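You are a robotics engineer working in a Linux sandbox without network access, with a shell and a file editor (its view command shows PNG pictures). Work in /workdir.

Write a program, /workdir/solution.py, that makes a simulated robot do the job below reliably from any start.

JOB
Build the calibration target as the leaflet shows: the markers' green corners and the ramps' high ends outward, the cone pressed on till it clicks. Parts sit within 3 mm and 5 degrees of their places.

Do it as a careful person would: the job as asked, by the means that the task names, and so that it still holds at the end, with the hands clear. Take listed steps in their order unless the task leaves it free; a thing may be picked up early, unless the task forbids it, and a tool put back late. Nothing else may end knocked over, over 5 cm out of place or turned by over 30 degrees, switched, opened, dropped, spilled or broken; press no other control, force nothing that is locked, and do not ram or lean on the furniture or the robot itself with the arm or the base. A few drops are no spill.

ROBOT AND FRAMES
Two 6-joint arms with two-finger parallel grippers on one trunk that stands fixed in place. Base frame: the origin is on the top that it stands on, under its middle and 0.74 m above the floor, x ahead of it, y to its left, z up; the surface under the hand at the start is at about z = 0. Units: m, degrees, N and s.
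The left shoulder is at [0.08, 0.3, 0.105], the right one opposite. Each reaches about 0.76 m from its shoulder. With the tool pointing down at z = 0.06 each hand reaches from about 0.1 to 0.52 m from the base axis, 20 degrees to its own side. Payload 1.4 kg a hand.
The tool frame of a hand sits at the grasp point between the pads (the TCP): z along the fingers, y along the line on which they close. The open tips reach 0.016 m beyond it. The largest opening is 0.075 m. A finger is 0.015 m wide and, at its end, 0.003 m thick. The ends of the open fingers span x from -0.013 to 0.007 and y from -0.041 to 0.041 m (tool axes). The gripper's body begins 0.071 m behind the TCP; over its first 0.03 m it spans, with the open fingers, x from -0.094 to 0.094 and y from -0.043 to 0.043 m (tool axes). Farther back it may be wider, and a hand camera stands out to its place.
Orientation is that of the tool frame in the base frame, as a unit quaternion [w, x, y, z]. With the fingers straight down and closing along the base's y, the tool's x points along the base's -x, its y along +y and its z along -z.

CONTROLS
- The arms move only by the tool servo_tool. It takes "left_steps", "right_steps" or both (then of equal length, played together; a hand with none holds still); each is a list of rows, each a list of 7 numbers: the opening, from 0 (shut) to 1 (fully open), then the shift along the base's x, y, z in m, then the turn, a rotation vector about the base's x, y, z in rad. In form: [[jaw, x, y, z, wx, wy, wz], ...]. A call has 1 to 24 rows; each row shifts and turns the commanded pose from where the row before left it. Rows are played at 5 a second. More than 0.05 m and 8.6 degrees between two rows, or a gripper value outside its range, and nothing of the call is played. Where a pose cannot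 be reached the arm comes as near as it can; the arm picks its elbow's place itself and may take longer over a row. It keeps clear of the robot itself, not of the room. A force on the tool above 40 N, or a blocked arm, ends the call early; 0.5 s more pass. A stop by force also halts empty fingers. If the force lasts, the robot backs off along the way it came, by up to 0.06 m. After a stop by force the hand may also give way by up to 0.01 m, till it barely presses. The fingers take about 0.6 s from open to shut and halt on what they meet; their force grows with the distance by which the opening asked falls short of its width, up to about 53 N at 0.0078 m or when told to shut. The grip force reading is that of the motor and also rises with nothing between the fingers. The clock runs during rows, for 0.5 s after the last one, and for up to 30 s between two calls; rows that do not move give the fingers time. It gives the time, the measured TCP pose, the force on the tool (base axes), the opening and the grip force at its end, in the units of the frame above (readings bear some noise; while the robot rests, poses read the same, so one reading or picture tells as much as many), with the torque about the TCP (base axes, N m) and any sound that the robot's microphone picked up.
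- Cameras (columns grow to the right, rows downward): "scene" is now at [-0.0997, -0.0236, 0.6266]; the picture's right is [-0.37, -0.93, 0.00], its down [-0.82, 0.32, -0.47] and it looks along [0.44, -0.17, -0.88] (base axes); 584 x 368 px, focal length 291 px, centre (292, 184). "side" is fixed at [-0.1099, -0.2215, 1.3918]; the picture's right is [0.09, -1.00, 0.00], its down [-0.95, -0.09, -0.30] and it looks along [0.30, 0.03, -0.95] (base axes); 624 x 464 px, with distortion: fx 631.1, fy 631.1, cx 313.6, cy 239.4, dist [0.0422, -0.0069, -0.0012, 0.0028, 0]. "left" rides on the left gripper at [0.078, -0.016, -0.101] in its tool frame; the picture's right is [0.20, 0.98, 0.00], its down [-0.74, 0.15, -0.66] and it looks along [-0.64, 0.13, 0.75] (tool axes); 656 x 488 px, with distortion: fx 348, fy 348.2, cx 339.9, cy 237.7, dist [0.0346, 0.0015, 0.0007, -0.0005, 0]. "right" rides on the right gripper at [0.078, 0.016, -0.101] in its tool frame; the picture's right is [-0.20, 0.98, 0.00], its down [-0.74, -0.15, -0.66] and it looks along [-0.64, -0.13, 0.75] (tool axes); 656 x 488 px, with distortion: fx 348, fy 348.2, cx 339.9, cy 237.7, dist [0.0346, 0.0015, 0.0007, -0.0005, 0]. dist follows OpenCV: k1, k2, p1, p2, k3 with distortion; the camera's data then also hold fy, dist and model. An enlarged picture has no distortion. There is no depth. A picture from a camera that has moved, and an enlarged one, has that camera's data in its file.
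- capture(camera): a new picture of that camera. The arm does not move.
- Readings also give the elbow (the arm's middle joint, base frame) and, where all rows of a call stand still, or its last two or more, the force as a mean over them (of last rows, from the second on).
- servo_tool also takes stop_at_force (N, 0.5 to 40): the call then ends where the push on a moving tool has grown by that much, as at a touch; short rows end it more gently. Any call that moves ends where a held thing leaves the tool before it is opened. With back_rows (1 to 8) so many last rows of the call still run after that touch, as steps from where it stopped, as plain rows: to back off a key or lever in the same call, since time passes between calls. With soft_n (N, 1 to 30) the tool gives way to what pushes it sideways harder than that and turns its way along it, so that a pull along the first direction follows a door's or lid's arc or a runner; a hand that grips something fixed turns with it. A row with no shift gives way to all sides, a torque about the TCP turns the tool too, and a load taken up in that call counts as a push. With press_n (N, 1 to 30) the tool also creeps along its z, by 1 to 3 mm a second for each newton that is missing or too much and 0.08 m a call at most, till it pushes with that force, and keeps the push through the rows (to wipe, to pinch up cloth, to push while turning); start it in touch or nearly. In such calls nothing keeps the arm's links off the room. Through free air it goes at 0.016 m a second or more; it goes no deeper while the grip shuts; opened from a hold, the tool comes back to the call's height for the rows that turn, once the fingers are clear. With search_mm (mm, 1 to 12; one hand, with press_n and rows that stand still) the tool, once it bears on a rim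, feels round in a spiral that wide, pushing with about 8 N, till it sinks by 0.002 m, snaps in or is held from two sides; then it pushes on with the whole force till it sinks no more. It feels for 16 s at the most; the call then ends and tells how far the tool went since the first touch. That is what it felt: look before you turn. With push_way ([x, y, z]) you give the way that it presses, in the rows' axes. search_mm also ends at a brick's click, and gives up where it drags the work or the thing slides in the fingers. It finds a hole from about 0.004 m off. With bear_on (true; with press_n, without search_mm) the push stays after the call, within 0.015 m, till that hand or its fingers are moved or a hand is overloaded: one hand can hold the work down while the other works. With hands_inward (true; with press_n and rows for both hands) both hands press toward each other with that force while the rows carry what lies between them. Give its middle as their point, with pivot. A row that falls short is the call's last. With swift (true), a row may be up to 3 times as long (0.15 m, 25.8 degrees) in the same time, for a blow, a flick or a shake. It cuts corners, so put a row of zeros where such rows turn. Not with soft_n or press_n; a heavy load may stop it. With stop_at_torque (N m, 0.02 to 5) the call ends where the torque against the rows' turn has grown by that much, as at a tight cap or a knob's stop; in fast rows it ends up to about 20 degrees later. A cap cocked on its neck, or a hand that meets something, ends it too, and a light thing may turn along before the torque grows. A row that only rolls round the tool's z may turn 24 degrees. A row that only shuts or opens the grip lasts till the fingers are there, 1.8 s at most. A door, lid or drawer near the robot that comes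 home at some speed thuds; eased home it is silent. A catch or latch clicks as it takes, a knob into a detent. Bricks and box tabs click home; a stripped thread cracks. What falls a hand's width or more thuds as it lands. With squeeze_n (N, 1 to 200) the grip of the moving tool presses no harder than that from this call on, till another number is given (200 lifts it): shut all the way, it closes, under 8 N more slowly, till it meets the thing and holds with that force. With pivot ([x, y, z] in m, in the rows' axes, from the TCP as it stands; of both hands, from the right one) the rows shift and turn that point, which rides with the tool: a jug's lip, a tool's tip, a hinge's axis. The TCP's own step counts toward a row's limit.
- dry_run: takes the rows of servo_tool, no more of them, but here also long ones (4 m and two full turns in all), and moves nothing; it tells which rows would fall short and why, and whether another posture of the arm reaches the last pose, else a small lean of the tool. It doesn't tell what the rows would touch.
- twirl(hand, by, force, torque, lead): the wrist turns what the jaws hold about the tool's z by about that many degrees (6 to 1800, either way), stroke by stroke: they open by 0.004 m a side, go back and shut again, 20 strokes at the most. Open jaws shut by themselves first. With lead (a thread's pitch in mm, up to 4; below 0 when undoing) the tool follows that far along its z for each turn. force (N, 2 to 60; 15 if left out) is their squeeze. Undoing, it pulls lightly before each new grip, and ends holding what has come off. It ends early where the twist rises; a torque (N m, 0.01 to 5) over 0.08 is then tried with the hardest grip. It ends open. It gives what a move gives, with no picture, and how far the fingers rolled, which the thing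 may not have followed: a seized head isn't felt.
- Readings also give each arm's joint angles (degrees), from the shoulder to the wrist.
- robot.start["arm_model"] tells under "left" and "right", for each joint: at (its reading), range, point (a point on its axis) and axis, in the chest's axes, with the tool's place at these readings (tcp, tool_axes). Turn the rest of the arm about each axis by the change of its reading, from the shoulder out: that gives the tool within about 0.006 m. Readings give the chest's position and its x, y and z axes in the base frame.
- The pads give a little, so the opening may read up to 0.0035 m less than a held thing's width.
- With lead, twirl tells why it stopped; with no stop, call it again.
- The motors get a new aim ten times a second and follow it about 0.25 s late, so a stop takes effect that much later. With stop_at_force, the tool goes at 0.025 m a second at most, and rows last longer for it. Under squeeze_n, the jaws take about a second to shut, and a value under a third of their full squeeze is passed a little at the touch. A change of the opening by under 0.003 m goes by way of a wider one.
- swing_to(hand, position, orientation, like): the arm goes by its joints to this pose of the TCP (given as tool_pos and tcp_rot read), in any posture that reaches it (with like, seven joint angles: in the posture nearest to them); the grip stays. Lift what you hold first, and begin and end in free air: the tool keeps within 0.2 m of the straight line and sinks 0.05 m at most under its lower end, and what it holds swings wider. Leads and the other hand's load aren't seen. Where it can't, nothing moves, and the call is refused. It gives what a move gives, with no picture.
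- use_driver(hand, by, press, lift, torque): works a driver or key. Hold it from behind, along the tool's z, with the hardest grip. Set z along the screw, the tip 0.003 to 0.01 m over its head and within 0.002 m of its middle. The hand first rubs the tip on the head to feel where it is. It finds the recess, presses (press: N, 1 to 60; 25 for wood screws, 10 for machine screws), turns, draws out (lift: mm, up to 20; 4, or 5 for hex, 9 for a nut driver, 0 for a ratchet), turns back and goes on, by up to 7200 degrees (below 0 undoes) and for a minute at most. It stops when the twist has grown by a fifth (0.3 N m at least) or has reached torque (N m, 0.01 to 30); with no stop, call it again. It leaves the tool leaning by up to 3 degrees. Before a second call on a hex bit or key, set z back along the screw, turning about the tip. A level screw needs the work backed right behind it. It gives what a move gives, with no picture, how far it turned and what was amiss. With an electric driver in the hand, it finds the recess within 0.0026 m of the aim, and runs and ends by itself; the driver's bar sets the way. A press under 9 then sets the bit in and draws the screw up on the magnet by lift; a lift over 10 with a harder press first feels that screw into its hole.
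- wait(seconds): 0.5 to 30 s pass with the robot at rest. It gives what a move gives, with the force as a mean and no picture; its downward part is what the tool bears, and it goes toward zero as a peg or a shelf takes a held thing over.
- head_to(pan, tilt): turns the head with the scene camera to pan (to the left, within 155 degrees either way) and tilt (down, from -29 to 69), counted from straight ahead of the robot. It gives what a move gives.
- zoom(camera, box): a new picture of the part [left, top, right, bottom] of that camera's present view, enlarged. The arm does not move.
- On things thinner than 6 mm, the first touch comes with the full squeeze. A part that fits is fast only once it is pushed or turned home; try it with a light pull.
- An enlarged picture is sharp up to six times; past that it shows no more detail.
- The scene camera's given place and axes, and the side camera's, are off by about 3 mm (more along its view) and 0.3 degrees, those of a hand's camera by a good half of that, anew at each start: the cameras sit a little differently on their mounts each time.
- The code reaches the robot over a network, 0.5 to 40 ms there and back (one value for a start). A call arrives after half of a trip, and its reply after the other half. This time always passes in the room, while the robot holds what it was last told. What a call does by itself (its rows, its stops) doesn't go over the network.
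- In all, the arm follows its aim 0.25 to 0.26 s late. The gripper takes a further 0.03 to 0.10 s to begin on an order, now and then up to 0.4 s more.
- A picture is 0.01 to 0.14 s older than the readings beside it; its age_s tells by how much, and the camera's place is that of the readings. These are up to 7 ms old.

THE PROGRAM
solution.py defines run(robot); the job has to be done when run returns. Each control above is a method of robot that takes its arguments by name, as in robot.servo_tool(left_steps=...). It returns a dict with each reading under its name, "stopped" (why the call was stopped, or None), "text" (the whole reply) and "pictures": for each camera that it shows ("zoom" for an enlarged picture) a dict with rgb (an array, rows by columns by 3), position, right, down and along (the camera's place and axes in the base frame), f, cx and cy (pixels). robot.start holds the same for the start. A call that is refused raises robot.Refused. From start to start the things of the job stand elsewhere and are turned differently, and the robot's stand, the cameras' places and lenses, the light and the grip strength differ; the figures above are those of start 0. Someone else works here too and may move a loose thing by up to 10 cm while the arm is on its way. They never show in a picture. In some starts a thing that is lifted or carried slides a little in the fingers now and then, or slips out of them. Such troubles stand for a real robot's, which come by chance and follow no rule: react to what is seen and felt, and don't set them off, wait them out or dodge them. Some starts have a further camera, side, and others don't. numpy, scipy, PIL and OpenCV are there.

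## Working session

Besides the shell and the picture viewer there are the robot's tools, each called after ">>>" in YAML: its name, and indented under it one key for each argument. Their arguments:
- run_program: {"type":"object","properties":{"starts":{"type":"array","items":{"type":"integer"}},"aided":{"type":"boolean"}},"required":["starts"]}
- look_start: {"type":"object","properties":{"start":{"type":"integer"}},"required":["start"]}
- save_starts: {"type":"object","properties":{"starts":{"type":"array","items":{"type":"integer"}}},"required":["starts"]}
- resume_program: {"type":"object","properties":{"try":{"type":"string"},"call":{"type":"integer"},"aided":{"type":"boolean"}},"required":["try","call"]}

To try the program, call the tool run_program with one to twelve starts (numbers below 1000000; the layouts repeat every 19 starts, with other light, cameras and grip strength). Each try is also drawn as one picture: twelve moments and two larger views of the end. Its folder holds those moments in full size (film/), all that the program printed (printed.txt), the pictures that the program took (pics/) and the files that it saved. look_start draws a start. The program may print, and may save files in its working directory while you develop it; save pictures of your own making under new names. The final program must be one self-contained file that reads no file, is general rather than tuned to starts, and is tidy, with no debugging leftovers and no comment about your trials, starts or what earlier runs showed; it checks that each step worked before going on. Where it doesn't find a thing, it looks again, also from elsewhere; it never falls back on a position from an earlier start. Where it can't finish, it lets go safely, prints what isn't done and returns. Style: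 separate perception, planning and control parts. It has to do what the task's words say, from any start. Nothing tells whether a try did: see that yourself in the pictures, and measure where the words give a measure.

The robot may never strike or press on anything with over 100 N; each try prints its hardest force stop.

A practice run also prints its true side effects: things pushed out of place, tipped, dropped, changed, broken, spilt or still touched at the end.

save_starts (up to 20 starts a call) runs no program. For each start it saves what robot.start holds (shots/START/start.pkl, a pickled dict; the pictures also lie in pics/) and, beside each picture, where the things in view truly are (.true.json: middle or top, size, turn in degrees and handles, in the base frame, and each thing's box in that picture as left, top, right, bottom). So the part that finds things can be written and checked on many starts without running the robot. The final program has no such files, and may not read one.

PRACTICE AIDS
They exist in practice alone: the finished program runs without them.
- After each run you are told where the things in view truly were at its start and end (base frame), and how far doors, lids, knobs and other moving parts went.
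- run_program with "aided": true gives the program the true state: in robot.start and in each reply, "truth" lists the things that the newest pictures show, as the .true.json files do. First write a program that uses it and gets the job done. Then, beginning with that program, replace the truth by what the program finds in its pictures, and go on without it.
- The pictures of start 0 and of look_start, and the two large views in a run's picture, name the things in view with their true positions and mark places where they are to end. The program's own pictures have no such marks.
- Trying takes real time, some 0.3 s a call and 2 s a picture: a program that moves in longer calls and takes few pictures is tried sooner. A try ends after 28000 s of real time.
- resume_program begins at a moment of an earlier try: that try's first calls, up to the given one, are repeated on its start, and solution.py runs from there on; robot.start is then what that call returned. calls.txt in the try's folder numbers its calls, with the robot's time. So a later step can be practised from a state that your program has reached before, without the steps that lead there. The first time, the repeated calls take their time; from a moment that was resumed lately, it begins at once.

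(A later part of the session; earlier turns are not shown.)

```bash
cd /workdir && wc -l src/*.py && cat src/10_geometry.py src/20_kit.py src/25_robot.py
```

```text
  223 src/10_geometry.py
  185 src/20_kit.py
  111 src/25_robot.py
  361 src/30_perception.py
   70 src/35_calibration.py
  105 src/37_bench.py
  176 src/40_planning.py
  210 src/50_control.py
  208 src/55_worker.py
  133 src/60_job.py
 1782 total
import contextlib
import functools
import itertools
from collections import Counter, namedtuple

import cv2
import numpy as np
from scipy.cluster.vq import kmeans2
from scipy.ndimage import minimum_filter1d
from scipy.spatial import ConvexHull
from scipy.spatial.transform import Rotation

MM = 1e-3
DEG = np.pi / 180
EX, EY, EZ = np.eye(3)


# ======================================================================================
# Geometry: poses are 4 x 4 matrices, small motions are [shift, rotation vector]
# ======================================================================================

def norm(v):
    return np.linalg.norm(v, axis=-1)


def unit(v):
    v = np.asarray(v, float)
    return v / np.maximum(norm(v), 1e-12)[..., None]


def rot(vector):
    """The rotation matrices of one or more rotation vectors."""
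    return Rotation.from_rotvec(np.reshape(vector, (-1, 3))).as_matrix().reshape(np.shape(vector) + (3,))


def rotvec(matrix):
    return Rotation.from_matrix(matrix).as_rotvec()


def pose_of(position=(0, 0, 0), rotation=np.eye(3)):
    pose = np.zeros(np.broadcast_shapes(np.shape(position)[:-1], np.shape(rotation)[:-2]) + (4, 4))
    pose[..., :3, :3], pose[..., :3, 3], pose[..., 3, 3] = rotation, position, 1
    return pose


def inverse(pose):
    return pose_of(-pose[:3, :3].T @ pose[:3, 3], pose[:3, :3].T)


def apply(pose, points):
    return np.asarray(points) @ pose[:3, :3].T + pose[:3, 3]


def shifted(pose, shift):
    return pose_of(pose[..., :3, 3] + shift, pose[..., :3, :3])


def stepped(pose, step):
    """The pose after steps (... x 6) that shift it and turn it about its own origin."""
    return pose_of(pose[..., :3, 3] + step[..., :3], rot(step[..., 3:]) @ pose[..., :3, :3])


def motion(step, pivot):
    """The rigid motion that turns about `pivot` by step[3:] and shifts by step[:3]."""
    turn = rot(step[3:])
    return pose_of(pivot + step[:3] - turn @ pivot, turn)


def step_between(start, end):
    return np.r_[end[:3, 3] - start[:3, 3], rotvec(end[:3, :3] @ start[:3, :3].T)]


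def angle_between(a, b):
    return np.arctan2(norm(np.cross(a, b)), np.dot(a, b))


def turn_onto(a, b):
    """The smallest rotation that takes direction a to direction b."""
    return rot(unit(np.cross(a, b)) * angle_between(a, b))


def spread(shift, turn, axes=np.eye(3)):
    """Covariance of a small motion from its deviations along and about `axes`."""
    both = np.kron(np.eye(2), axes)
    return both @ np.diag(np.r_[np.ones(3) * shift, np.ones(3) * turn] ** 2) @ both.T


def circle(radius, centre, count=None):
    """Points and tangents (n x 6) of a level circle."""
    count = count or int(np.clip(radius / (0.3 * MM), 16, 64))
    a = np.arange(count) * 2 * np.pi / count
    out = np.c_[np.cos(a), np.sin(a), 0 * a]
    return np.c_[centre + radius * out, np.cross(EZ, out)]


def line(a, b, spacing=2 * MM):
    """Points and tangents (n x 6) of a straight edge."""
    a, b = np.asarray(a, float), np.asarray(b, float)
    count = max(1, int(norm(b - a) / spacing))
    along = (np.arange(count) + 0.5)[:, None] / count
    return np.c_[a + along * (b - a), np.tile(unit(b - a), (count, 1))]


def loop(corners, spacing=2 * MM):
    return np.vstack([line(a, b, spacing) for a, b in zip(corners, np.roll(corners, -1, 0))])


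def rectangle(half_x, half_y, centre):
    return np.array([(1, 1, 0), (-1, 1, 0), (-1, -1, 0), (1, -1, 0)]) * [half_x, half_y, 0] + centre


NO_EDGES = np.zeros((0, 6))


class Solid:
    """A convex piece of a thing, with the edges that a camera can see on it."""

    def __init__(self, corners, edges=NO_EDGES):
        self.corners, self.edges = np.asarray(corners, float), edges
        self.hull = ConvexHull(self.corners)
        self.planes = np.unique(self.hull.equations.round(7), axis=0)
        self.centre = (self.corners.min(0) + self.corners.max(0)) / 2
        self.radius = norm(self.corners - self.centre).max()

    def contour(self, eye):
        return self.edges

    def balance(self):
        """The centre of the volume."""
        inside = self.corners.mean(0)
        triangles = self.corners[self.hull.simplices] - inside
        return inside + np.average(triangles.sum(1) / 4, 0, np.abs(np.linalg.det(triangles)))

    def skin(self, spacing):
        """Points spread over the surface, with their outward normals (n x 6)."""
        pieces = []
        for triangle, plane in zip(self.corners[self.hull.simplices], self.hull.equations):
            n = int(2 * norm(triangle - np.roll(triangle, 1, 0)).max() / spacing) + 1
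            i, j = np.tril_indices(n + 1)
            points = np.c_[j, i - j, n - i] @ triangle / n
            pieces.append(np.c_[points, np.tile(plane[:3], (len(points), 1))])
        skin = np.vstack(pieces)
        return skin[np.unique(np.round(skin[:, :3] / spacing), axis=0, return_index=True)[1]]

    def top(self, xy, pose):
        """Height of the upper surface over each ground point; zero beside the solid."""
        normals = self.planes[:, :3] @ pose[:3, :3].T
        rise = np.where(np.abs(normals[:, 2]) < 1e-6, -1e-6, normals[:, 2])
        level = -(xy @ normals[:, :2].T + self.planes[:, 3] - normals @ pose[:3, 3]) / rise
        upper, lower = level[..., rise > 0].min(-1), level[..., rise < 0].max(-1)
        return np.where(upper >= lower, upper, 0)

    def hides(self, eye, points, margin):
        """Which sight lines from the eye pass through this solid, grown by `margin`."""
        rays = points - eye
        reach = np.clip(rays @ (self.centre - eye) / (rays * rays).sum(1), 0, 1)
        hidden = norm(eye + reach[:, None] * rays - self.centre) < self.radius + abs(margin)
        if hidden.any():
            outside = self.planes[:, :3] @ eye + self.planes[:, 3] - margin
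            rate = rays[hidden] @ self.planes[:, :3].T + 1e-15
            crossing = -outside / rate
            enter = np.where(rate < 0, crossing, 0).max(1)
            leave = np.where(rate > 0, crossing, 1).min(1)
            hidden[hidden] = np.maximum(enter, 0) < np.minimum(leave, 1)
        return hidden


class Turned(Solid):
    """A cylinder or cone round the z axis (sizes in mm); `rims` names the circles that show as edges."""

    def __init__(self, r0, z0, r1, z1, rims=(0, 1)):
        self.ends = (r0 * MM, z0 * MM), (r1 * MM, z1 * MM)
        corners = np.vstack([circle(r, z * EZ, 24)[:, :3] for r, z in self.ends])
        edges = [circle(self.ends[i][0], self.ends[i][1] * EZ) for i in rims]
        super().__init__(corners, np.vstack(edges + [NO_EDGES]))

    def contour(self, eye):
        (r0, z0), (r1, z1) = self.ends
        grazing = (r0 + (r1 - r0) * (eye[2] - z0) / (z1 - z0)) / max(norm(eye[:2]), 1e-9)
        if abs(grazing) >= 1 or z1 - z0 < 5 * MM:
            return self.edges
        sides = [rot(EZ * (np.arctan2(eye[1], eye[0]) + s * np.arccos(grazing))) @ EX for s in (1, -1)]
        return np.vstack([self.edges] + [line(r0 * s + z0 * EZ, r1 * s + z1 * EZ, 1.2 * MM) for s in sides])


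class Ball(Solid):
    """A ball on the z axis (sizes in mm)."""

    def __init__(self, radius, z):
        rings = [circle(radius * np.cos(a), (z + radius * np.sin(a)) * EZ, 16)[:, :3] * MM
                 for a in np.linspace(-1.45, 1.45, 9)]
        super().__init__(np.vstack(rings))

    def contour(self, eye):
        ratio = self.radius / norm(eye - self.centre)
        ring = circle(self.radius * np.sqrt(max(1 - ratio ** 2, 0)), self.radius * ratio * EZ, 48)
        facing = turn_onto(EZ, eye - self.centre)
        return np.c_[self.centre + ring[:, :3] @ facing.T, ring[:, 3:] @ facing.T]


def block(bottom, top):
    """A solid between two matching polygons (in mm), with all of its edges."""
    bottom, top = np.array(bottom) * MM, np.array(top) * MM
    edges = [loop(bottom), loop(top)] + [line(a, b) for a, b in zip(bottom, top)]
    return Solid(np.vstack([bottom, top]), np.vstack(edges))


def box(half_x, half_y, z0, z1, x=0, y=0):
    return block(rectangle(half_x, half_y, [x, y, z0]), rectangle(half_x, half_y, [x, y, z1]))


def slab(half_x, half_y, height, rounding):
    """A plate with rounded corners (sizes in mm); its upper rim is the edge."""
    rim = []
    for quarter, centre in enumerate(rectangle(half_x - rounding, half_y - rounding, height * EZ)):
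        rim += [centre + rounding * rot(EZ * (quarter + k / 3) * np.pi / 2) @ EX for k in range(4)]
    rim = np.array(rim) * MM
    return Solid(np.vstack([rim, rim * [1, 1, 0]]), loop(rim, 3 * MM))


def capsule(a, b, radius):
    directions = unit([d for d in itertools.product((-1, 0, 1), repeat=3) if any(d)])
    return Solid(np.vstack([np.add(end, radius * directions) for end in (a, b)]))
# ======================================================================================
# The kit: shapes of the things, and where the leaflet puts the parts
# ======================================================================================

# A way to hold a part: at `height` on its axis, `width` across, with the fingertips no farther
# than `floor`; `yaws` are the allowed turns of the tool about the axis (None: any).
Hold = namedtuple("Hold", "height width floor yaws")


def hold(height, width, floor, yaws=None):
    return Hold(height * MM, width * MM, floor * MM, yaws)


class Kind:
    """The shape and colours of a thing. A part's origin is in the face on which it sits."""

    def __init__(self, name, solids, marks=NO_EDGES, paint=None, symmetry=360, heading=180, holds=(), depth=0, recess=0):
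        self.name, self.solids, self.marks = name, solids, marks
        self.symmetry = symmetry * DEG      # the turn that maps it onto itself; 0 if it is round
        self.heading = heading * DEG        # how far it may be turned away from the robot
        self.holds = holds
        self.depth = depth * MM             # how far it slides into or onto its seat
        self.recess = recess * MM           # how deep under its surface some marks lie
        self.corners = np.vstack([solid.corners for solid in solids])
        self.centre = (self.corners.min(0) + self.corners.max(0)) / 2
        self.radius = norm(self.corners - self.centre).max()
        self.top = self.corners[:, 2].max()
        self.swatches, self.colours = NO_EDGES, np.array([], str)
        if paint:
            self.skin = np.vstack([solid.skin(max(3 * MM, self.radius / 30)) for solid in solids])
            colours = np.array([paint(*point / MM) for point in self.skin[:, :3]])
            chosen = np.hstack([thinned(np.flatnonzero(colours == c), 70) for c in np.unique(colours)])
            self.swatches, self.colours = self.skin[chosen], colours[chosen]

    @functools.lru_cache(None)
    def rests(self, nudge):
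        """The poses in which it lies on a level surface and stays when tipped by `nudge` degrees."""
        balance = np.average([s.balance() for s in self.solids], 0, [s.hull.volume for s in self.solids])

        def height(turns):
            return (turns[..., 2, :] @ (balance - self.corners).T).max(-1)

        rests = []
        for axis in (EY, EX) if self.symmetry else (EY,):
            turns = rot(np.arange(0, 360 if self.symmetry else 170, 0.5)[:, None] * DEG * axis)
            heights = height(turns)
            for turn in turns[heights <= minimum_filter1d(heights, 8 * nudge + 1, mode="wrap")]:
                if height(rot(np.outer([-3, 3], np.cross(axis, EZ)) * DEG) @ turn).min() > height(turn) - 0.05 * MM \
                        and all(turn[2] @ rest[2, :3] < 0.97 for rest in rests):
                    rests.append(pose_of(height(turn) * EZ - turn @ balance, turn))
        return rests


class Thing:
    def __init__(self, kind, pose, astray=False):
        self.kind, self.pose = kind, pose
        self.astray = astray        # it may lean on something instead of lying level

    @property
    def centre(self):
        return apply(self.pose, self.kind.centre)

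    def placed(self, samples):
        return np.c_[apply(self.pose, samples[:, :3]), samples[:, 3:] @ self.pose[:3, :3].T]

    def contour(self, eye):
        eye = apply(inverse(self.pose), eye)
        return self.placed(np.vstack([s.contour(eye) for s in self.kind.solids] + [self.kind.marks]))

    def hides(self, eye, points, margin):
        back = inverse(self.pose)
        eye, points = apply(back, eye), apply(back, points)
        return np.any([solid.hides(eye, points, margin - self.kind.recess) for solid in self.kind.solids], 0)


def thinned(items, count):
    return items[np.linspace(0, len(items) - 1, min(count, len(items))).astype(int)]


def plain(colour):
    return lambda x, y, z: colour


PITCH, PLATE_TOP = 58 * MM, 26 * MM


def make_plate():
    """The base plate; its orange stripe runs along the front (-x) edge."""
    marks = [loop(rectangle(3.9 * MM, 85 * MM, [-81.9 * MM, 0, PLATE_TOP + 0.4 * MM]), 3 * MM)]
    for row, column in itertools.product((-1, 0, 1), (-2, -1, 0, 1, 2)):
        centre = np.array([row * PITCH, column * PITCH, PLATE_TOP - MM])    # under the hole's chamfer
        if abs(column) == 2:
            marks.append(loop(rectangle(7.2 * MM, 7.2 * MM, centre)))
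        elif row or not column:
            marks.append(circle(5 * MM, centre, 24))
    return Kind("base plate", [slab(87.1, 145.1, 25.6, 6)], np.vstack(marks), recess=0.7,
                paint=lambda x, y, z: "orange" if -85 < x < -79 and abs(y) < 84 and z > 25 else "grey")


def make_leaflet():
    """The easel; its origin is under the middle of the sheet's lower edge, and it leans to +x."""
    def on_sheet(y, up):
        return np.array([149 * up, y, 4 + 260 * up]) * MM
    sheet = np.array([on_sheet(y, up) for y, up in ((210, 0), (-210, 0), (-210, 1), (210, 1))])
    feet = rectangle(98, 210, [98, 0, 0]) * MM
    rules = [line(on_sheet(y, 0.04), on_sheet(y, 0.88), 8 * MM) for y in (-101, 0, 101)]
    return Kind("leaflet", [Solid(np.vstack([sheet, feet]), loop(sheet, 5 * MM))], np.vstack(rules), heading=70)


def make_tray(name, half_x, half_y):
    return Kind(name, [slab(half_x, half_y, 18, 5)], symmetry=90 if half_x == half_y else 180)


def make_post(colour, ball):
    solids = [Turned(4.7, -12, 4.7, 0.3, ()), Turned(15.45, 0.3, 15.45, 4.2),
              Turned(6.95, 4.2, 6.95, ball - 10, ()), Ball(12.44, ball)]
    return Kind(colour + " ball post", solids, symmetry=0, holds=[hold(ball, 25, ball - 16)], depth=12,
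                paint=lambda x, y, z: colour if z < ball - 11 else "grey")


def make_disc(size, radius, depth):
    bore = circle(6.25 * MM, 11 * MM * EZ, 24)
    return Kind(size + " step disc", [Turned(radius, 0.4, radius, 11.6)], bore, plain("grey"),
                symmetry=0, holds=[hold(8, 2 * radius, 2)], depth=depth, recess=0.7)


def make_marker():
    """A corner marker; its green corner is at +x, +y."""
    def paint(x, y, z):
        return "green" if z > 0 and min(x, y) > 1 and x + y > 19 else "grey"
    c = 18.1
    print_lines = [(-c, 0, c, 0), (0, -c, 0, c), (c, c, 0, c), (c, c, c, 0), (-c, -c, 0, -c),
                   (-c, -c, -c, 0), (c, 0.7, 0.7, c)]
    marks = [line(np.r_[ends[:2], 14.1] * MM, np.r_[ends[2:], 14.1] * MM, MM) for ends in print_lines]
    return Kind("corner marker", [box(19, 19, 0.4, 13.7), box(6.3, 6.3, -11, 0.4)], np.vstack(marks),
                paint, holds=[hold(9, 38, 2.5, (0, 90, 180, 270)), hold(5, 38, 11.5, (0, 90, 180, 270))], depth=11)


def make_ramp():
    """A ramp block; its high end is at +x."""
    foot = rectangle(18.83, 13.87, 0)
    slope = foot + np.where(foot[:, :1] > 0, 31.8, 10) * EZ
    return Kind("ramp block", [block(foot + 0.3 * EZ, slope), box(6.4, 6.4, -11, 0.3)], paint=plain("teal"),
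                holds=[hold(12, 28, 3, (0, 180)), hold(7.5, 38, 2, (90, 270)), hold(7, 28, 16, (0, 180))], depth=11)


PLATE, LEAFLET = make_plate(), make_leaflet()
TRAYS = [make_tray("post tray", 55, 90), make_tray("block tray", 65, 100), make_tray("spindle stand", 25, 25)]
SPINDLE = Kind("spindle", [Turned(4.7, -12, 4.7, 0.4, ()), Turned(11.9, 0.4, 11.9, 3.5),
                           Turned(6, 3.5, 6, 50.2, (1,)), Turned(6, 50.2, 4.2, 52.1, (1,))],
               paint=plain("grey"), symmetry=0, holds=[hold(36, 12, 18)], depth=12)
DISCS = [make_disc("large", 28, 48), make_disc("medium", 22, 36), make_disc("small", 16, 24)]
CONE = Kind("cone", [Turned(10.9, 0.3, 10.9, 14, (0,)), Turned(10.9, 14, 0.78, 32, (1,))],
            circle(10.9 * MM, 11.7 * MM * EZ), plain("orange"), symmetry=0, holds=[hold(8, 22, 2)], depth=12)
TALL_POST, MEDIUM_POST, SHORT_POST = make_post("red", 70.4), make_post("blue", 50.4), make_post("yellow", 30.4)
MARKER, RAMP = make_marker(), make_ramp()


class Seat:
    """A part's place on the plate: row (+1 is the back), column (+ is left), height and turn."""

    def __init__(self, kind, row=0, column=0, height=0, yaw=0):
        self.kind = kind
        self.name = f"{kind.name} at row {row}, column {column}"
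        self.on_plate = pose_of([row * PITCH, column * PITCH, PLATE_TOP + height * MM], rot(EZ * yaw * DEG))

    def lies_over(self, other):
        offset = self.on_plate[:3, 3] - other.on_plate[:3, 3]
        return norm(offset[:2]) < MM < offset[2]


# The leaflet's steps in their order; within a step the order is free.
STEPS = [
    [Seat(SPINDLE)],
    [Seat(DISCS[0], height=4)],
    [Seat(DISCS[1], height=16)],
    [Seat(DISCS[2], height=28)],
    [Seat(CONE, height=40)],
    [Seat(TALL_POST, 1, -1), Seat(SHORT_POST, -1, -1), Seat(MEDIUM_POST, 1, 0),
     Seat(TALL_POST, 1, 1), Seat(SHORT_POST, -1, 0), Seat(MEDIUM_POST, -1, 1)],
    [Seat(MARKER, 1, 2, yaw=0), Seat(MARKER, -1, 2, yaw=90), Seat(RAMP, 0, 2, yaw=90),
     Seat(MARKER, 1, -2, yaw=270), Seat(MARKER, -1, -2, yaw=180), Seat(RAMP, 0, -2, yaw=270)],
]
PART_KINDS = [seat.kind for step in STEPS for seat in step]
SEARCH_ORDER = [TALL_POST, MEDIUM_POST, SHORT_POST, RAMP, MARKER, CONE, *DISCS, SPINDLE]
# ======================================================================================
# The robot: shapes of its hands, and the kinematics of its arms
# ======================================================================================

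JOINTS = [0, 1, 3, 4, 5, 6]         # the entries of a joint reading that are real joints
DOWN = np.diag([-1.0, 1, -1])       # the tool pointing down, with its camera to the rear
FULL_OPENING = 75 * MM
TIP = 15.5 * MM                     # how far the fingertips reach beyond the tool's origin


def make_finger(side):
    """A finger of the shut gripper in the tool frame, from its cross sections (mm)."""
    sections = [np.array([(front, inner, z), (front, outer, z), (back, outer, z), (back, inner, z)])
                * [MM, side * MM, MM] for z, front, back, inner, outer in (
                    (14.8, 6.2, -5.9, -0.17, 2.67), (-12.2, 6.4, -29, 0.54, 7.37),
                    (-42, 7.1, -60, 3.35, 19.24), (-50, 7.1, -74, 3.5, 24), (-60, 7.1, -94, 3.5, 24))]
    solids = [Solid(np.vstack([a, b]), np.vstack([line(p, q, 1.5 * MM) for p, q in zip(a, b)]) if k < 2 else NO_EDGES)
              for k, (a, b) in enumerate(zip(sections, sections[1:]))]
    return Kind("finger", solids, loop(sections[0], 0.7 * MM))


FINGERS = {side: make_finger(side) for side in (1, -1)}
PALM = Kind("palm", [box(51, 43, -88, -62, x=-44)])
MAST = Thing(Kind("mast", [Turned(55, 0, 55, 600)]), np.eye(4))
SHOULDER = Kind("shoulder", [Turned(75, 0, 75, 400)])


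def fingers_at(tool, opening):
    return [Thing(kind, tool @ pose_of(side * opening / 2 * EY)) for side, kind in FINGERS.items()]


class HandShape:
    """Points on the surface of a hand and its wrist, in the tool frame."""

    def __init__(self, camera):
        x, y, z = camera / MM
        solids = PALM.solids + [box(17, 17, z - 25, z + 10, x + 7, y), box(40, 8, z - 30, z - 10, x - 40, y / 2)]
        wrist = capsule([-44 * MM, 0, -0.12], [-44 * MM, 0, -0.24], 48 * MM).skin(16 * MM)
        self.body = np.vstack([solid.skin(9 * MM) for solid in solids] + [wrist])[:, :3]
        self.fingers = {side: np.vstack([kind.corners] + [s.skin(7 * MM)[:, :3] for s in kind.solids])
                        for side, kind in FINGERS.items()}

    def points(self, opening):
        return np.vstack([self.body] + [p + side * opening / 2 * EY for side, p in self.fingers.items()])


class Kinematics:
    """The nominal kinematics of an arm. Angles may be stacked (... x 6), as may poses."""

    SQUARE = np.array([0, 0, 90, 90, 90, 0]) * DEG      # upper arm upright, tool pointing down

    def __init__(self, model, chest):
        self.at = np.radians(model["at"])[JOINTS]
        self.limits = np.radians(model["range"])[JOINTS]
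        self.points = np.array(model["point"])[JOINTS] + chest
        self.axes = unit(np.array(model["axis"])[JOINTS])
        self.tool = pose_of(np.add(model["tcp"], chest), rot(rotvec(np.transpose(model["tool_axes"]))))
        tool, points, axes = self.chain(self.SQUARE)
        self.base = points[0] * [1, 1, 0]
        self.signs = np.sign([axes[0, 2], axes[4, 0], axes[5, 2]])
        wrist = np.r_[points[5, :2], points[4, 2]]
        self.wrist = apply(inverse(tool), wrist)
        self.wrist_drop = points[3, 2] - wrist[2]
        # In the arm's plane a point is the complex number height + i * reach.
        self.shoulder, elbow, end = [p[2] + 1j * (p[0] - self.base[0]) for p in points[1:4]]
        self.upper_arm, self.forearm = elbow - self.shoulder, end - elbow

    def chain(self, angles):
        """The tool's pose, and a point on each joint's axis with that axis."""
        pose = np.broadcast_to(np.eye(4), angles.shape[:-1] + (4, 4))
        turns = rot((angles - self.at)[..., None] * self.axes)
        points, axes = [], []
        for k, (point, axis) in enumerate(zip(self.points, self.axes)):
            points.append(pose[..., :3, :] @ np.r_[point, 1])
            axes.append(pose[..., :3, :3] @ axis)
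            pose = pose @ pose_of(point - turns[..., k, :, :] @ point, turns[..., k, :, :])
        return pose @ self.tool, np.stack(points, -2), np.stack(axes, -2)

    def jacobian(self, angles):
        tool, points, axes = self.chain(angles)
        return np.c_[np.cross(axes, tool[:3, 3] - points), axes].T

    def solve(self, poses):
        """The elbow-up angles for tool poses; out of reach, those of the stretched arm."""
        wrist = poses[..., :3, :] @ np.r_[self.wrist, 1] - self.base
        azimuth = np.arctan2(wrist[..., 1], wrist[..., 0])
        hand = rot(-azimuth[..., None] * EZ) @ poses[..., :3, :3] @ DOWN
        pitch = np.arctan2(hand[..., 0, 2], hand[..., 2, 2])
        sway = -np.arcsin(np.clip(hand[..., 1, 2], -1, 1))
        roll = np.arctan2(hand[..., 1, 0], hand[..., 1, 1])
        span = wrist[..., 2] + 1j * norm(wrist[..., :2]) + self.wrist_drop * np.exp(1j * pitch) - self.shoulder
        a, b = abs(self.upper_arm), abs(self.forearm)
        bend = np.arccos(np.clip((abs(span) ** 2 - a * a - b * b) / (2 * a * b), -1, 1))
        lean = np.angle(span / (a + b * np.exp(1j * bend)) / self.upper_arm)
        elbow = bend - np.angle(self.forearm / self.upper_arm)
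        first, fifth, sixth = self.signs
        return self.SQUARE + np.stack([first * azimuth, lean, elbow, pitch - lean - elbow, fifth * sway, sixth * roll], -1)

    def room(self, angles):
        """How far the angles are from the joints' limits and from a nearly stretched elbow."""
        bend = angles[..., 2] - self.SQUARE[2] + np.angle(self.forearm / self.upper_arm)
        limits = np.minimum(angles - self.limits[:, 0], self.limits[:, 1] - angles).min(-1)
        return np.minimum(limits, (bend - 20 * DEG) / 2)

    def body(self, angles):
        """The whole arm, generously, as a thing that hides and blocks."""
        tool, points, _ = self.chain(angles)
        wrist = apply(tool, self.wrist)
        hand = np.vstack([rectangle(30, 60, [0, 0, 30]), rectangle(120, 75, [0, 0, -60]), rectangle(120, 65, [0, 0, -140])])
        links = [capsule(a, b, 50 * MM) for a, b in zip([self.base, *points[1:4]], [*points[1:4], wrist])]
        return Thing(Kind("arm", links + [Solid(apply(tool, hand * MM))]), np.eye(4))
```

```bash
cd /workdir && cat src/50_control.py
```

```text
# ======================================================================================
# Control: moving soft joints precisely, and looking through a hand's camera
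# ======================================================================================

BACKLASH = np.array([0.2, 0, 0, 0, 0.12, 0.05]) * DEG       # half of each joint's free play
RESOLUTION = np.array([0.04, 0.04, 0.04, 0.06, 0.08, 0.2]) * DEG


def tool_reading(reply, side):
    w, x, y, z = reply[side + "_tcp_rot"]
    return pose_of(reply[side + "_tool_pos"], Rotation.from_quat([x, y, z, w]).as_matrix())


class Friction:
    """Learns how far a joint stays behind its command: a bias, and a band against its direction.

    The first six states are the error of the commanded pose as this program has added it up.
    """

    def __init__(self):
        self.bias, self.band = np.zeros(6), np.array([0.22, 0.55, 0.47, 0.3, 0.3, 0.4]) * DEG
        self.cov = np.diag(np.r_[[0] * 6, [0.1 * DEG] * 6, [0.08 * DEG] * 6] ** 2)
        self.lose_track(1.5 * MM, 0.4 * DEG)

    def lose_track(self, shift, turn):
        self.cov[:6, :6] += spread(shift, turn)

    def learn(self, jacobian, lag, directions, turn):
        """Takes in the lag of the joints that have a direction; gives the command's error."""
        drift = np.array([0.03, 0.1, 0.06, 0.04, 0.03, 0.03]) * DEG
        self.cov[6:, 6:] += np.diag(np.r_[drift, drift / 2] ** 2) * (0.05 + min(1, norm(turn) / (20 * DEG)))
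        rate = np.c_[np.linalg.pinv(jacobian), np.eye(6), np.diag(directions)][directions != 0]
        surprise = np.clip(lag - self.bias - directions * self.band, -DEG, DEG)[directions != 0]
        gain = self.cov @ rate.T @ np.linalg.inv(rate @ self.cov @ rate.T + (0.18 * DEG) ** 2 * np.eye(len(rate)))
        self.cov = self.cov - gain @ rate @ self.cov
        error, bias, band = (gain @ surprise).reshape(3, 6)
        self.bias, self.band = self.bias + bias, np.clip(self.band + band, 0.1 * DEG, 1.2 * DEG)
        return error


class Arm:
    """One arm with its gripper and camera. Poses are true ones, in the frame of the bench."""

    def __init__(self, robot, side):
        self.robot, self.side = robot, side
        self.kinematics = Kinematics(robot.start["arm_model"][side], robot.start["chest position"])
        self.model, self.friction = Calibration(self.kinematics), Friction()
        self.command = tool_reading(robot.start, side)
        self.mount = inverse(self.command) @ View(robot.start["pictures"][side]).pose
        self.shape = HandShape(self.mount[:3, 3])
        self.angles = self.kinematics.at        # of the links, beyond the joints' free play
        self.opening = FULL_OPENING             # as commanded
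        self.held = None                        # the part in the fingers, in the tool frame
        self.sounds = ""                        # all that was heard while it moved
        self.read(robot.start)

    def read(self, reply):
        self.reply, self.width = reply, reply[self.side + "_grip_width"]
        self.read_pose(tool_reading(reply, self.side))

    def read_pose(self, reading):
        self.motors = self.kinematics.solve(reading)
        angles = np.clip(self.angles, self.motors - BACKLASH, self.motors + BACKLASH)
        self.model.forget(angles - self.angles)
        self.angles = angles

    @property
    def tool(self):
        return self.model.tool(self.angles)

    def body(self, tool=None):
        return self.kinematics.body(self.kinematics.solve(self.tool if tool is None else tool))

    def points(self):
        """Surface points of the hand and of what it holds, in the tool frame."""
        load = [apply(self.held.pose, self.held.kind.skin[::3, :3])] if self.held else []
        return np.vstack([self.shape.points(max(self.width, self.opening))] + load)

    # ---- moving

    def send(self, commands):
        """Plays commanded poses as rows."""
        for first in range(0, len(commands), 24):
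            poses = [self.command, *commands[first:first + 24]]
            rows = [[self.opening / FULL_OPENING, *step_between(a, b).tolist()] for a, b in zip(poses, poses[1:])]
            self.read(self.robot.servo_tool(**{self.side + "_steps": rows}))
            self.command = poses[-1]
            self.sounds += str(self.reply.get("heard", ""))
            note_wrench(self)  #D
            if self.reply["stopped"] or "out of reach" in self.reply["text"]:
                note("TEXT", self.reply["text"][:400])  #D
                self.command = self.slack_command()
                self.friction.lose_track(4 * MM, DEG)
                raise Trouble(f"the {self.side} arm stopped short: {self.reply['stopped'] or 'out of reach'}")

    def follow(self, path, pace, free=True, push=0):
        """Takes the links along a path at `pace` metres a row, leading each joint by its friction.

        Friction is learned from moves in `free` air; `push` adds a last row that far downward.
        """
        start, commanded = self.motors, self.kinematics.solve(self.command)
        steps = [step_between(a, b) for a, b in itertools.pairwise(self.kinematics.chain(path)[0])]
        length = np.cumsum([0] + [max(norm(s[:3]) / pace, norm(s[3:]) / (6.5 * DEG)) + 1e-9 for s in steps])
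        speeds = np.ones(int(length[-1]) + (3 if length[-1] > 1 else 1))
        speeds[[0, -1]] = 0.5, 0.25
        marks = np.r_[0, np.cumsum(speeds)] / speeds.sum() * length[-1]
        rows = np.stack([np.interp(marks, length, joint) for joint in path.T], 1)
        moving = np.ptp(rows, axis=0) > RESOLUTION
        directions = np.sign(np.diff(rows, axis=0) + 1e-6 * (rows[-1] - rows[0])) * moving
        leading = rows[1:] + self.friction.bias + directions * (BACKLASH + self.friction.band)
        commands = list(self.kinematics.chain(np.where(moving, leading, commanded))[0])
        commands += [shifted(commands[-1], -push * EZ)]
        self.send(commands)
        note_move(self, path, directions[-1])  #D
        if free:
            lag = self.kinematics.solve(self.command) - self.motors
            error = self.friction.learn(self.kinematics.jacobian(self.motors), lag, directions[-1], self.motors - start)
            self.command = stepped(self.command, -error)

    def slide_to(self, goal, pace=12 * MM, **options):
        """Moves the tool in a straight line."""
        step = step_between(self.tool, goal)
        path = self.model.solve(stepped(self.tool, np.linspace(0, 1, 9)[:, None] * step))
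        if self.kinematics.room(path[-1]) < -1.5 * DEG:
            raise Trouble("the pose is out of reach")
        self.follow(path - path[0] + self.angles, pace, **options)

    def rise(self, height, **options):
        self.slide_to(shifted(self.tool, height * EZ), **options)

    def travel(self, terrain, goal):
        self.follow(travel_path(self, terrain, self.points(), goal), 28 * MM)

    def press(self, goal):
        """Presses down a few newtons harder, holding the tool in line with a pose."""
        step = 0.7 * step_between(self.tool, goal)
        step[2] = -4 * MM
        self.send([stepped(self.command, step)])

    @property
    def push(self):
        return self.reply[self.side + "_contact_force"][2]

    def slack_command(self):
        """The commanded pose at which the arm pushes nowhere."""
        return self.kinematics.chain(self.motors + self.friction.bias)[0]

    def relax(self, rows=2):
        step = step_between(self.command, self.slack_command())
        rows += int(norm(step[:3]) / (25 * MM) + norm(step[3:]) / (6 * DEG))
        self.send(stepped(self.command, np.linspace(0, 1, rows + 1)[1:, None] * step))

    def set_jaws(self, opening):
        self.opening = min(opening, FULL_OPENING)
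        self.relax(3)

    # ---- looking

    def look(self, points=None):
        """A picture from the hand's camera; with points, enlarged around them."""
        if points is None:
            view = View(self.robot.capture(camera=self.side)["pictures"][self.side])
            self.lens = view
        else:
            self.lens.pose = self.camera
            pixels = self.lens.project(points)
            size = self.lens.size * np.clip(1.15 * (np.ptp(pixels, axis=0) / self.lens.size).max(), 0.25, 0.9)
            corner = np.clip((pixels.min(0) + pixels.max(0) - size) / 2, 0, self.lens.size - size)
            view = View(self.robot.zoom(camera=self.side, box=np.r_[corner, corner + size].tolist())["pictures"]["zoom"])
        self.read_pose(view.pose @ inverse(self.mount))
        note_rest(self, view)  #D
        view.pose = self.camera
        return view

    @property
    def camera(self):
        return self.tool @ inverse(self.model.fingers) @ self.mount

    def load(self):
        """What the hand holds, in the frame of the bench."""
        return Thing(self.held.kind, self.tool @ self.held.pose)

    def in_the_picture(self):
        return fingers_at(self.tool, self.width) + [Thing(PALM, self.tool)] + ([self.load()] if self.held else [])

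    def sight(self, view, things, others, looseness=spread(0.05 * MM, 0.02 * DEG), least=0.3):
        found = self.model.sight(self.angles, view, things, others + self.in_the_picture(), looseness, least)
        view.pose = self.camera
        return found

    def find_fingers(self):
        """Measures where the open fingers are before the camera; gives the match's quality."""
        tool = self.tool
        fingers = fingers_at(tool, self.width)
        view = self.look(np.vstack([finger.contour(self.camera[:3, 3])[:, :3] for finger in fingers]))
        match = locate(view, fingers, [], view.eye, spread(1.7 * MM, 0.17 * DEG))
        note_match(view, fingers, [], view.eye, match, match.cov)  #D
        return quality(match), self.model.fingers @ inverse(tool) @ motion(match.step, view.eye) @ tool

    def find_load(self, looseness):
        """Measures how the part lies in the fingers; tells whether it was found."""
        tool, load = self.tool, self.load()
        pivot = apply(tool, 8 * MM * EZ)
        view = self.look(load.centre + 1.3 * (apply(load.pose, load.kind.corners) - load.centre))
        cov = spread(looseness * np.array([1, 0.3, 1]) * MM, looseness * np.array([0.5, 2, 0.5]) * DEG, tool[:3, :3])
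        match = locate(view, [load], fingers_at(tool, self.width), pivot, cov)
        note_match(view, [load], fingers_at(tool, self.width), pivot, match, cov, tool[:3, :3])  #D
        if quality(match) > 0.3:
            self.held = Thing(load.kind, inverse(tool) @ motion(match.step, pivot) @ load.pose)
        return quality(match) > 0.3
```

```bash
cd /workdir && cat src/55_worker.py src/60_job.py
```

```text
PARKING = {"left": (25, 0.26), "right": (-120, 0.32)}       # azimuth and distance from the arm's base
RETRIES = np.array([(0, 0, 0), (0, 0, 0), (1.5, 0, 0), (-1.5, 0, 0), (0, 1.5, 0), (0, -1.5, 0)]) * MM
CLICK_FORCE = 33        # the hardest push on the cone, in N


def nearest_spin(kind, goal, pose):
    """The goal pose of a part, spun about its axis to be nearest to its pose if it is round."""
    if kind.symmetry:
        return goal
    return pose_of(goal[:3, 3], turn_onto(pose[:3, 2], goal[:3, 2]) @ pose[:3, :3])


class Worker(Arm):
    """An arm with its skills at the bench; each is guided and checked through the hand's camera."""

    def __init__(self, robot, side, bench):
        super().__init__(robot, side)
        self.bench, self.partner = bench, None
        self.calibrated = False

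    def terrain(self, left_out=None, partner=None):
        """What the hand has to clear; `partner` is the other arm's tool pose, if not its present one."""
        robot = [MAST, Thing(SHOULDER, pose_of(self.kinematics.base)), self.partner.body(partner)]
        return Terrain(self.bench.things(left_out) + robot)

    def azimuth_of(self, point):
        return np.arctan2(*(point - self.kinematics.base)[1::-1]) / DEG

    def pose_around(self, azimuth, distance, height, lean, roll=0):
        """A tool pose by its place around the arm's base, with its angles in degrees."""
        heading = rot(EZ * azimuth * DEG)
        return pose_of(self.kinematics.base + heading @ [distance, 0, height],
                       heading @ rot(-EY * lean * DEG) @ rot(EZ * roll * DEG) @ DOWN)

    def draw_in(self):
        self.slide_to(self.pose_around(self.azimuth_of(self.tool[:3, 3]), 0.3, 0.17, 15), 25 * MM)

    @property
    def parking(self):
        return self.pose_around(*PARKING[self.side], 0.16, 15)

    def park(self):
        if norm(self.parking[:3, 3] - self.tool[:3, 3]) > 0.04:
            self.travel(self.terrain(), self.parking)

    def calibrate(self):
        """Learns the arm's errors from a few looks at the nearest large fixture."""
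        bench = self.bench
        target = min(bench.supports, key=lambda thing: norm(thing.centre - self.kinematics.base) - thing.kind.radius)
        self.opening, finger_fits = FULL_OPENING, []
        for turn, *place in ((0, 0.25, 0.18, 10, 0), (-20, 0.3, 0.15, 5, 50), (15, 0.3, 0.15, 5, -50)):
            self.travel(self.terrain(), self.pose_around(self.azimuth_of(target.centre) + turn, *place))
            view = self.look()
            for _ in range(2 if turn == 0 else 1):
                self.sight(view, [target] + bench.things(target, *bench.easels), bench.easels)
            finger_fits.append(self.find_fingers())
        self.model.fingers = max(finger_fits, key=lambda fit: fit[0])[1]
        self.calibrated = True

    # ---- looking

    def look_near(self, point):
        """A view from the hand, whose pose is corrected on the fixtures around a point."""
        view, bench = self.look(), self.bench
        if ground_heights(point[None, :2], [bench.plate])[0]:
            self.sight(view, [bench.plate], bench.things(bench.plate))
        elif near := [thing for thing in bench.supports if norm(thing.centre - point) < thing.kind.radius + 0.1]:
            self.sight(view, near, bench.things(*near), sliding(0.4 * MM, 0.1 * DEG))
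        return view

    def spot(self, part, distance):
        """Looks at a part, which may be off by about `distance`, and updates its pose."""
        view = self.look_near(part.centre)
        found = self.sight(view, [part], self.bench.things(part), sliding(distance, distance * DEG / MM, part.astray), 0.4)
        if not found:
            self.bench.parts.remove(part)
            self.bench.mirages.append(part)
            raise Trouble(f"the {part.kind.name} is not where it was")
        part.pose = nearest_spin(part.kind, found[0].pose, part.pose)

    def check_load(self, looseness):
        if not any(self.find_load(looseness * factor) for factor in (1, 3, 8)):
            raise Trouble(f"the {self.held.kind.name} is not seen in the fingers")

    def check_load_at(self, goal, looseness=1):
        self.check_load(looseness)
        self.look_near(goal[:3, 3])
        note_truth(self)  #D

    # ---- taking

    def approach(self, plan):
        """Hovers over a part and looks at it; tells whether it lies as planned."""
        planned = plan.part.pose
        self.opening = min(plan.width + 2 * GAP, FULL_OPENING)
        self.travel(self.terrain(), shifted(planned @ plan.grasp, HOVER * EZ))
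        self.spot(plan.part, 3 * MM)
        return lies_at(plan.part, planned, 6 * MM, 10 * DEG)

    def take(self, plan):
        part = plan.part
        self.slide_to(shifted(part.pose @ plan.grasp, 6 * MM * EZ))
        self.spot(part, 1.5 * MM)
        for _ in range(3):
            self.slide_to(part.pose @ plan.grasp)
            error = norm(step_between(self.tool, part.pose @ plan.grasp)[:3])
            note("grasp error", step_between(self.tool, part.pose @ plan.grasp) / UNITS)  #D
            if error < 1.1 * MM:
                break
        if error > 4 * MM:
            raise Trouble(f"the fingers do not get round the {part.kind.name}")
        self.set_jaws(0)
        note("closed", self.width, self.reply[self.side + "_grasp_force"], step_between(self.tool, part.pose @ plan.grasp) / UNITS)  #D
        if abs(self.width - plan.width) > 5 * MM:
            raise Trouble(f"the fingers missed the {part.kind.name}")
        self.bench.parts.remove(part)
        self.held = Thing(part.kind, inverse(self.tool) @ part.pose)
        note_truth(self)  #D

    def lift(self):
        self.rise(HOVER - 10 * MM, free=False)
        self.check_load(2)
        note_truth(self)  #D

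    # ---- setting down

    def aim(self, goal, height=0):
        """The tool's pose that holds the part so high above a goal."""
        return shifted(nearest_spin(self.held.kind, goal, self.load().pose), height * EZ) @ inverse(self.held.pose)

    def height_over(self, goal):
        return self.load().pose[2, 3] - goal[2, 3]

    def align(self, goal, depth):
        """Brings the part in line with its goal, just above where it enters."""
        for attempt in range(4):
            self.slide_to(self.aim(goal, depth + max(5 - attempt, 3) * MM))
            self.check_load_at(goal)
            error = step_between(self.load().pose, self.aim(goal, depth) @ self.held.pose)
            note("align error", error / UNITS)  #D
            if norm(error[:2]) < (0.7 + 0.1 * attempt) * MM and norm(error[3:]) < 1.2 * DEG:
                return

    def lower(self, goal, depth):
        """Lowers the part in stages; tells whether it went most of the way in."""
        for stage in np.arange(depth - 9 * MM, 6 * MM, -15 * MM):
            self.slide_to(self.aim(goal, stage), 5 * MM, free=False)
            note("stage", stage, self.height_over(goal), self.reply[self.side + "_contact_force"])  #D
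            if self.height_over(goal) > stage + 6 * MM:
                return False
        self.slide_to(self.aim(goal), 5 * MM, free=False, push=3 * MM)
        note("insert error", step_between(self.tool, self.aim(goal)) / UNITS, self.reply[self.side + "_contact_force"])  #D
        note_truth(self)  #D
        for _ in range(3):
            if depth and self.height_over(goal) > 1.5 * MM and self.push < 16:
                self.press(self.aim(goal))
                note("push", step_between(self.tool, self.aim(goal)) / UNITS, self.reply[self.side + "_contact_force"])  #D
        return self.height_over(goal) < 6 * MM

    def click_on(self, goal):
        """Presses the cone harder and harder; tells whether it clicked."""
        for _ in range(14):
            if self.clicked or self.push > CLICK_FORCE:
                break
            self.press(self.aim(goal))
            note("press", step_between(self.tool, self.aim(goal)) / UNITS, self.reply[self.side + "_contact_force"])  #D
        return self.clicked

    @property
    def clicked(self):
        return "snap" in self.sounds or "click" in self.sounds

    def set_down(self, goal, depth):
        """Carries the part to a goal, into or onto which it slides by `depth`."""
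        kind = self.held.kind
        self.travel(self.terrain(), shifted(goal, (depth + 15 * MM) * EZ) @ inverse(self.held.pose))
        self.check_load_at(goal, 2)
        for offset in RETRIES:
            self.align(shifted(goal, offset), depth)
            self.sounds = ""
            entered = self.lower(shifted(goal, offset), depth)
            if entered and depth and kind is CONE:
                entered = self.click_on(goal)
            self.relax()
            self.check_load_at(goal)
            note("set", entered, step_between(self.load().pose, self.aim(goal) @ self.held.pose) / UNITS)  #D
            if self.clicked or entered and lies_at(self.load(), goal, 5 * MM, 8 * DEG):
                return
            self.rise(depth + 6 * MM - self.height_over(goal), free=False)
        raise Trouble(f"the {kind.name} does not go into its place")

    def release(self, goal):
        """Lets go of the part, draws back and looks how it lies."""
        part, self.held = Thing(self.held.kind, goal, astray=True), None
        self.bench.parts.append(part)
        self.set_jaws(self.width + 2 * GAP)
        self.rise(HOVER - 10 * MM)
        self.spot(part, 1.5 * MM)
        note("released", np.divide(misplacement(part, goal), (MM, DEG)))  #D
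        return part

    def recover(self):
        """After a setback: stops pushing, and opens the fingers unless they still hold their part."""
        self.relax()
        if self.held and self.width < 5 * MM:
            self.held = None
        if not self.held and not self.opening:
            self.set_jaws(self.width + 2 * GAP)
# ======================================================================================
# The job: the leaflet's steps in their order, with a new look at the bench after each setback
# ======================================================================================

PATIENCE = 12           # tries for one seat
AWKWARD = 14            # a plan that costs more is worth putting the part down on its way


class Job:
    def __init__(self, robot):
        self.setbacks = (Trouble, robot.Refused)
        self.bench = Bench(robot)
        self.arms = right, left = [Worker(robot, side, self.bench) for side in ("right", "left")]
        right.partner, left.partner = left, right
        self.clicked = False

    def survey(self):
        for arm in self.arms:
            if self.bench.plate:
                arm.recover()
            else:
                arm.draw_in()
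            arm.park()
        self.bench.survey([arm.body() for arm in self.arms] + [arm.load() for arm in self.arms if arm.held])

    def parts_of(self, kind):
        return [part for part in self.bench.parts if part.kind is kind]

    def look_around(self, kind):
        """Searches the table through the hands' cameras for a part that the head does not see."""
        right, left = self.arms
        outlooks = [(right, azimuth, 0.2, 0.15, 0) for azimuth in (-90, -45, 0, 45)]
        outlooks += [(right, azimuth, 0.33, 0.15, 5) for azimuth in (70, 35, 0, -35)]
        outlooks += [(left, azimuth, 0.25, 0.15, 0) for azimuth in (0, -40, -80)]
        for arm, *place in outlooks:
            self.ready(arm)
            with contextlib.suppress(Trouble):
                arm.travel(arm.terrain(), arm.pose_around(*place))
                view = arm.look_near(arm.tool[:3, 3])
                self.bench.find_parts(view, arm.in_the_picture() + [arm.partner.body()], WIDE_AREA, astray=True)
                note_view(view, self.bench.things(), "around")  #D
            if self.parts_of(kind):
                return
        raise Trouble(f"no {kind.name} is in sight")

    def ready(self, arm):
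        arm.partner.park()
        if not arm.calibrated:
            arm.calibrate()

    def route(self, seat, part=None, relay=False):
        terrains = {arm: arm.terrain(part, arm.partner.parking) for arm in self.arms}
        goal = self.bench.pose_in(seat)
        return Route(terrains, seat.kind, goal, stops_for(seat.kind, goal, terrains[self.arms[0]]) if relay else ())

    def choose(self, seats):
        """The plan for the first seat, with the part that leaves the best choice for the others."""
        parts = self.parts_of(seats[0].kind)
        plans = [[self.route(seat, part).taking(part) for part in parts] for seat in seats if seat.kind is seats[0].kind]
        note("costs", [[plan.cost for plan in row] for row in plans])  #D
        order = min(itertools.permutations(range(len(parts))),
                    key=lambda picks: sum(min(row[k].cost, 2 * AWKWARD) for row, k in zip(plans, picks)))
        plan = plans[0][order[0]]
        if plan.cost > AWKWARD:
            plan = self.route(seats[0], plan.part, relay=True).taking(plan.part)
        if not np.isfinite(plan.cost):
            raise Trouble(f"no grasp takes the {plan.part.kind.name} to its place")
        return plan

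    def tick_off(self, part):
        """Counts a part as seated if it lies in one of its seats; tells whether it does."""
        for seat in self.bench.open_seats():
            if seat.kind is part.kind and lies_at(part, self.bench.pose_in(seat)) and (part.kind is not CONE or self.clicked):
                self.bench.parts.remove(part)
                self.bench.seated[seat] = Thing(part.kind, self.bench.pose_in(seat))
                return True
        return False

    def fetch(self, seats):
        if not self.parts_of(seats[0].kind):
            self.look_around(seats[0].kind)
        plan = self.choose(seats)
        known = plan.arm.calibrated
        self.ready(plan.arm)
        note_plan(plan, seats[0])  #D
        if known and plan.arm.approach(plan) and not self.tick_off(plan.part):
            plan.arm.take(plan)
            plan.arm.lift()

    def deliver(self, arm, seat):
        cost, goal = self.route(seat).landing(arm)
        if cost > AWKWARD:
            cost, goal = self.route(seat, relay=True).landing(arm)
        note("LANDING", cost, goal[:3, 3], goal[2, :3])  #D
        if not np.isfinite(cost):
            raise Trouble(f"there is no place to set down the {seat.kind.name}")
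        arm.set_down(goal, seat.kind.depth if np.allclose(goal[:3, 3], self.bench.pose_in(seat)[:3, 3]) else 0)
        self.clicked |= arm.clicked
        self.tick_off(arm.release(goal))

    def advance(self):
        """Does the next thing for the first open seat."""
        seats = self.bench.open_seats()
        if not any(arm.held for arm in self.arms):
            self.fetch(seats)
        for arm in self.arms:
            if arm.held:
                self.deliver(arm, next(seat for seat in seats if seat.kind is arm.held.kind))

    def run(self):
        tries, surveyed = Counter(), False
        while tries[len(self.bench.seated)] < PATIENCE:
            tries[len(self.bench.seated)] += 1
            try:
                if not surveyed or not self.bench.open_seats():
                    self.survey()
                    surveyed = True
                if not self.bench.open_seats():
                    print("The target is built.")
                    return
                self.advance()
            except self.setbacks as setback:
                print("Setback:", setback)
                note("SETBACK", setback)  #D
                surveyed = False
        self.give_up()

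    def give_up(self):
        print("Not done:", "; ".join(seat.name for seat in self.bench.open_seats()))


def run(robot):
    Job(robot).run()
```

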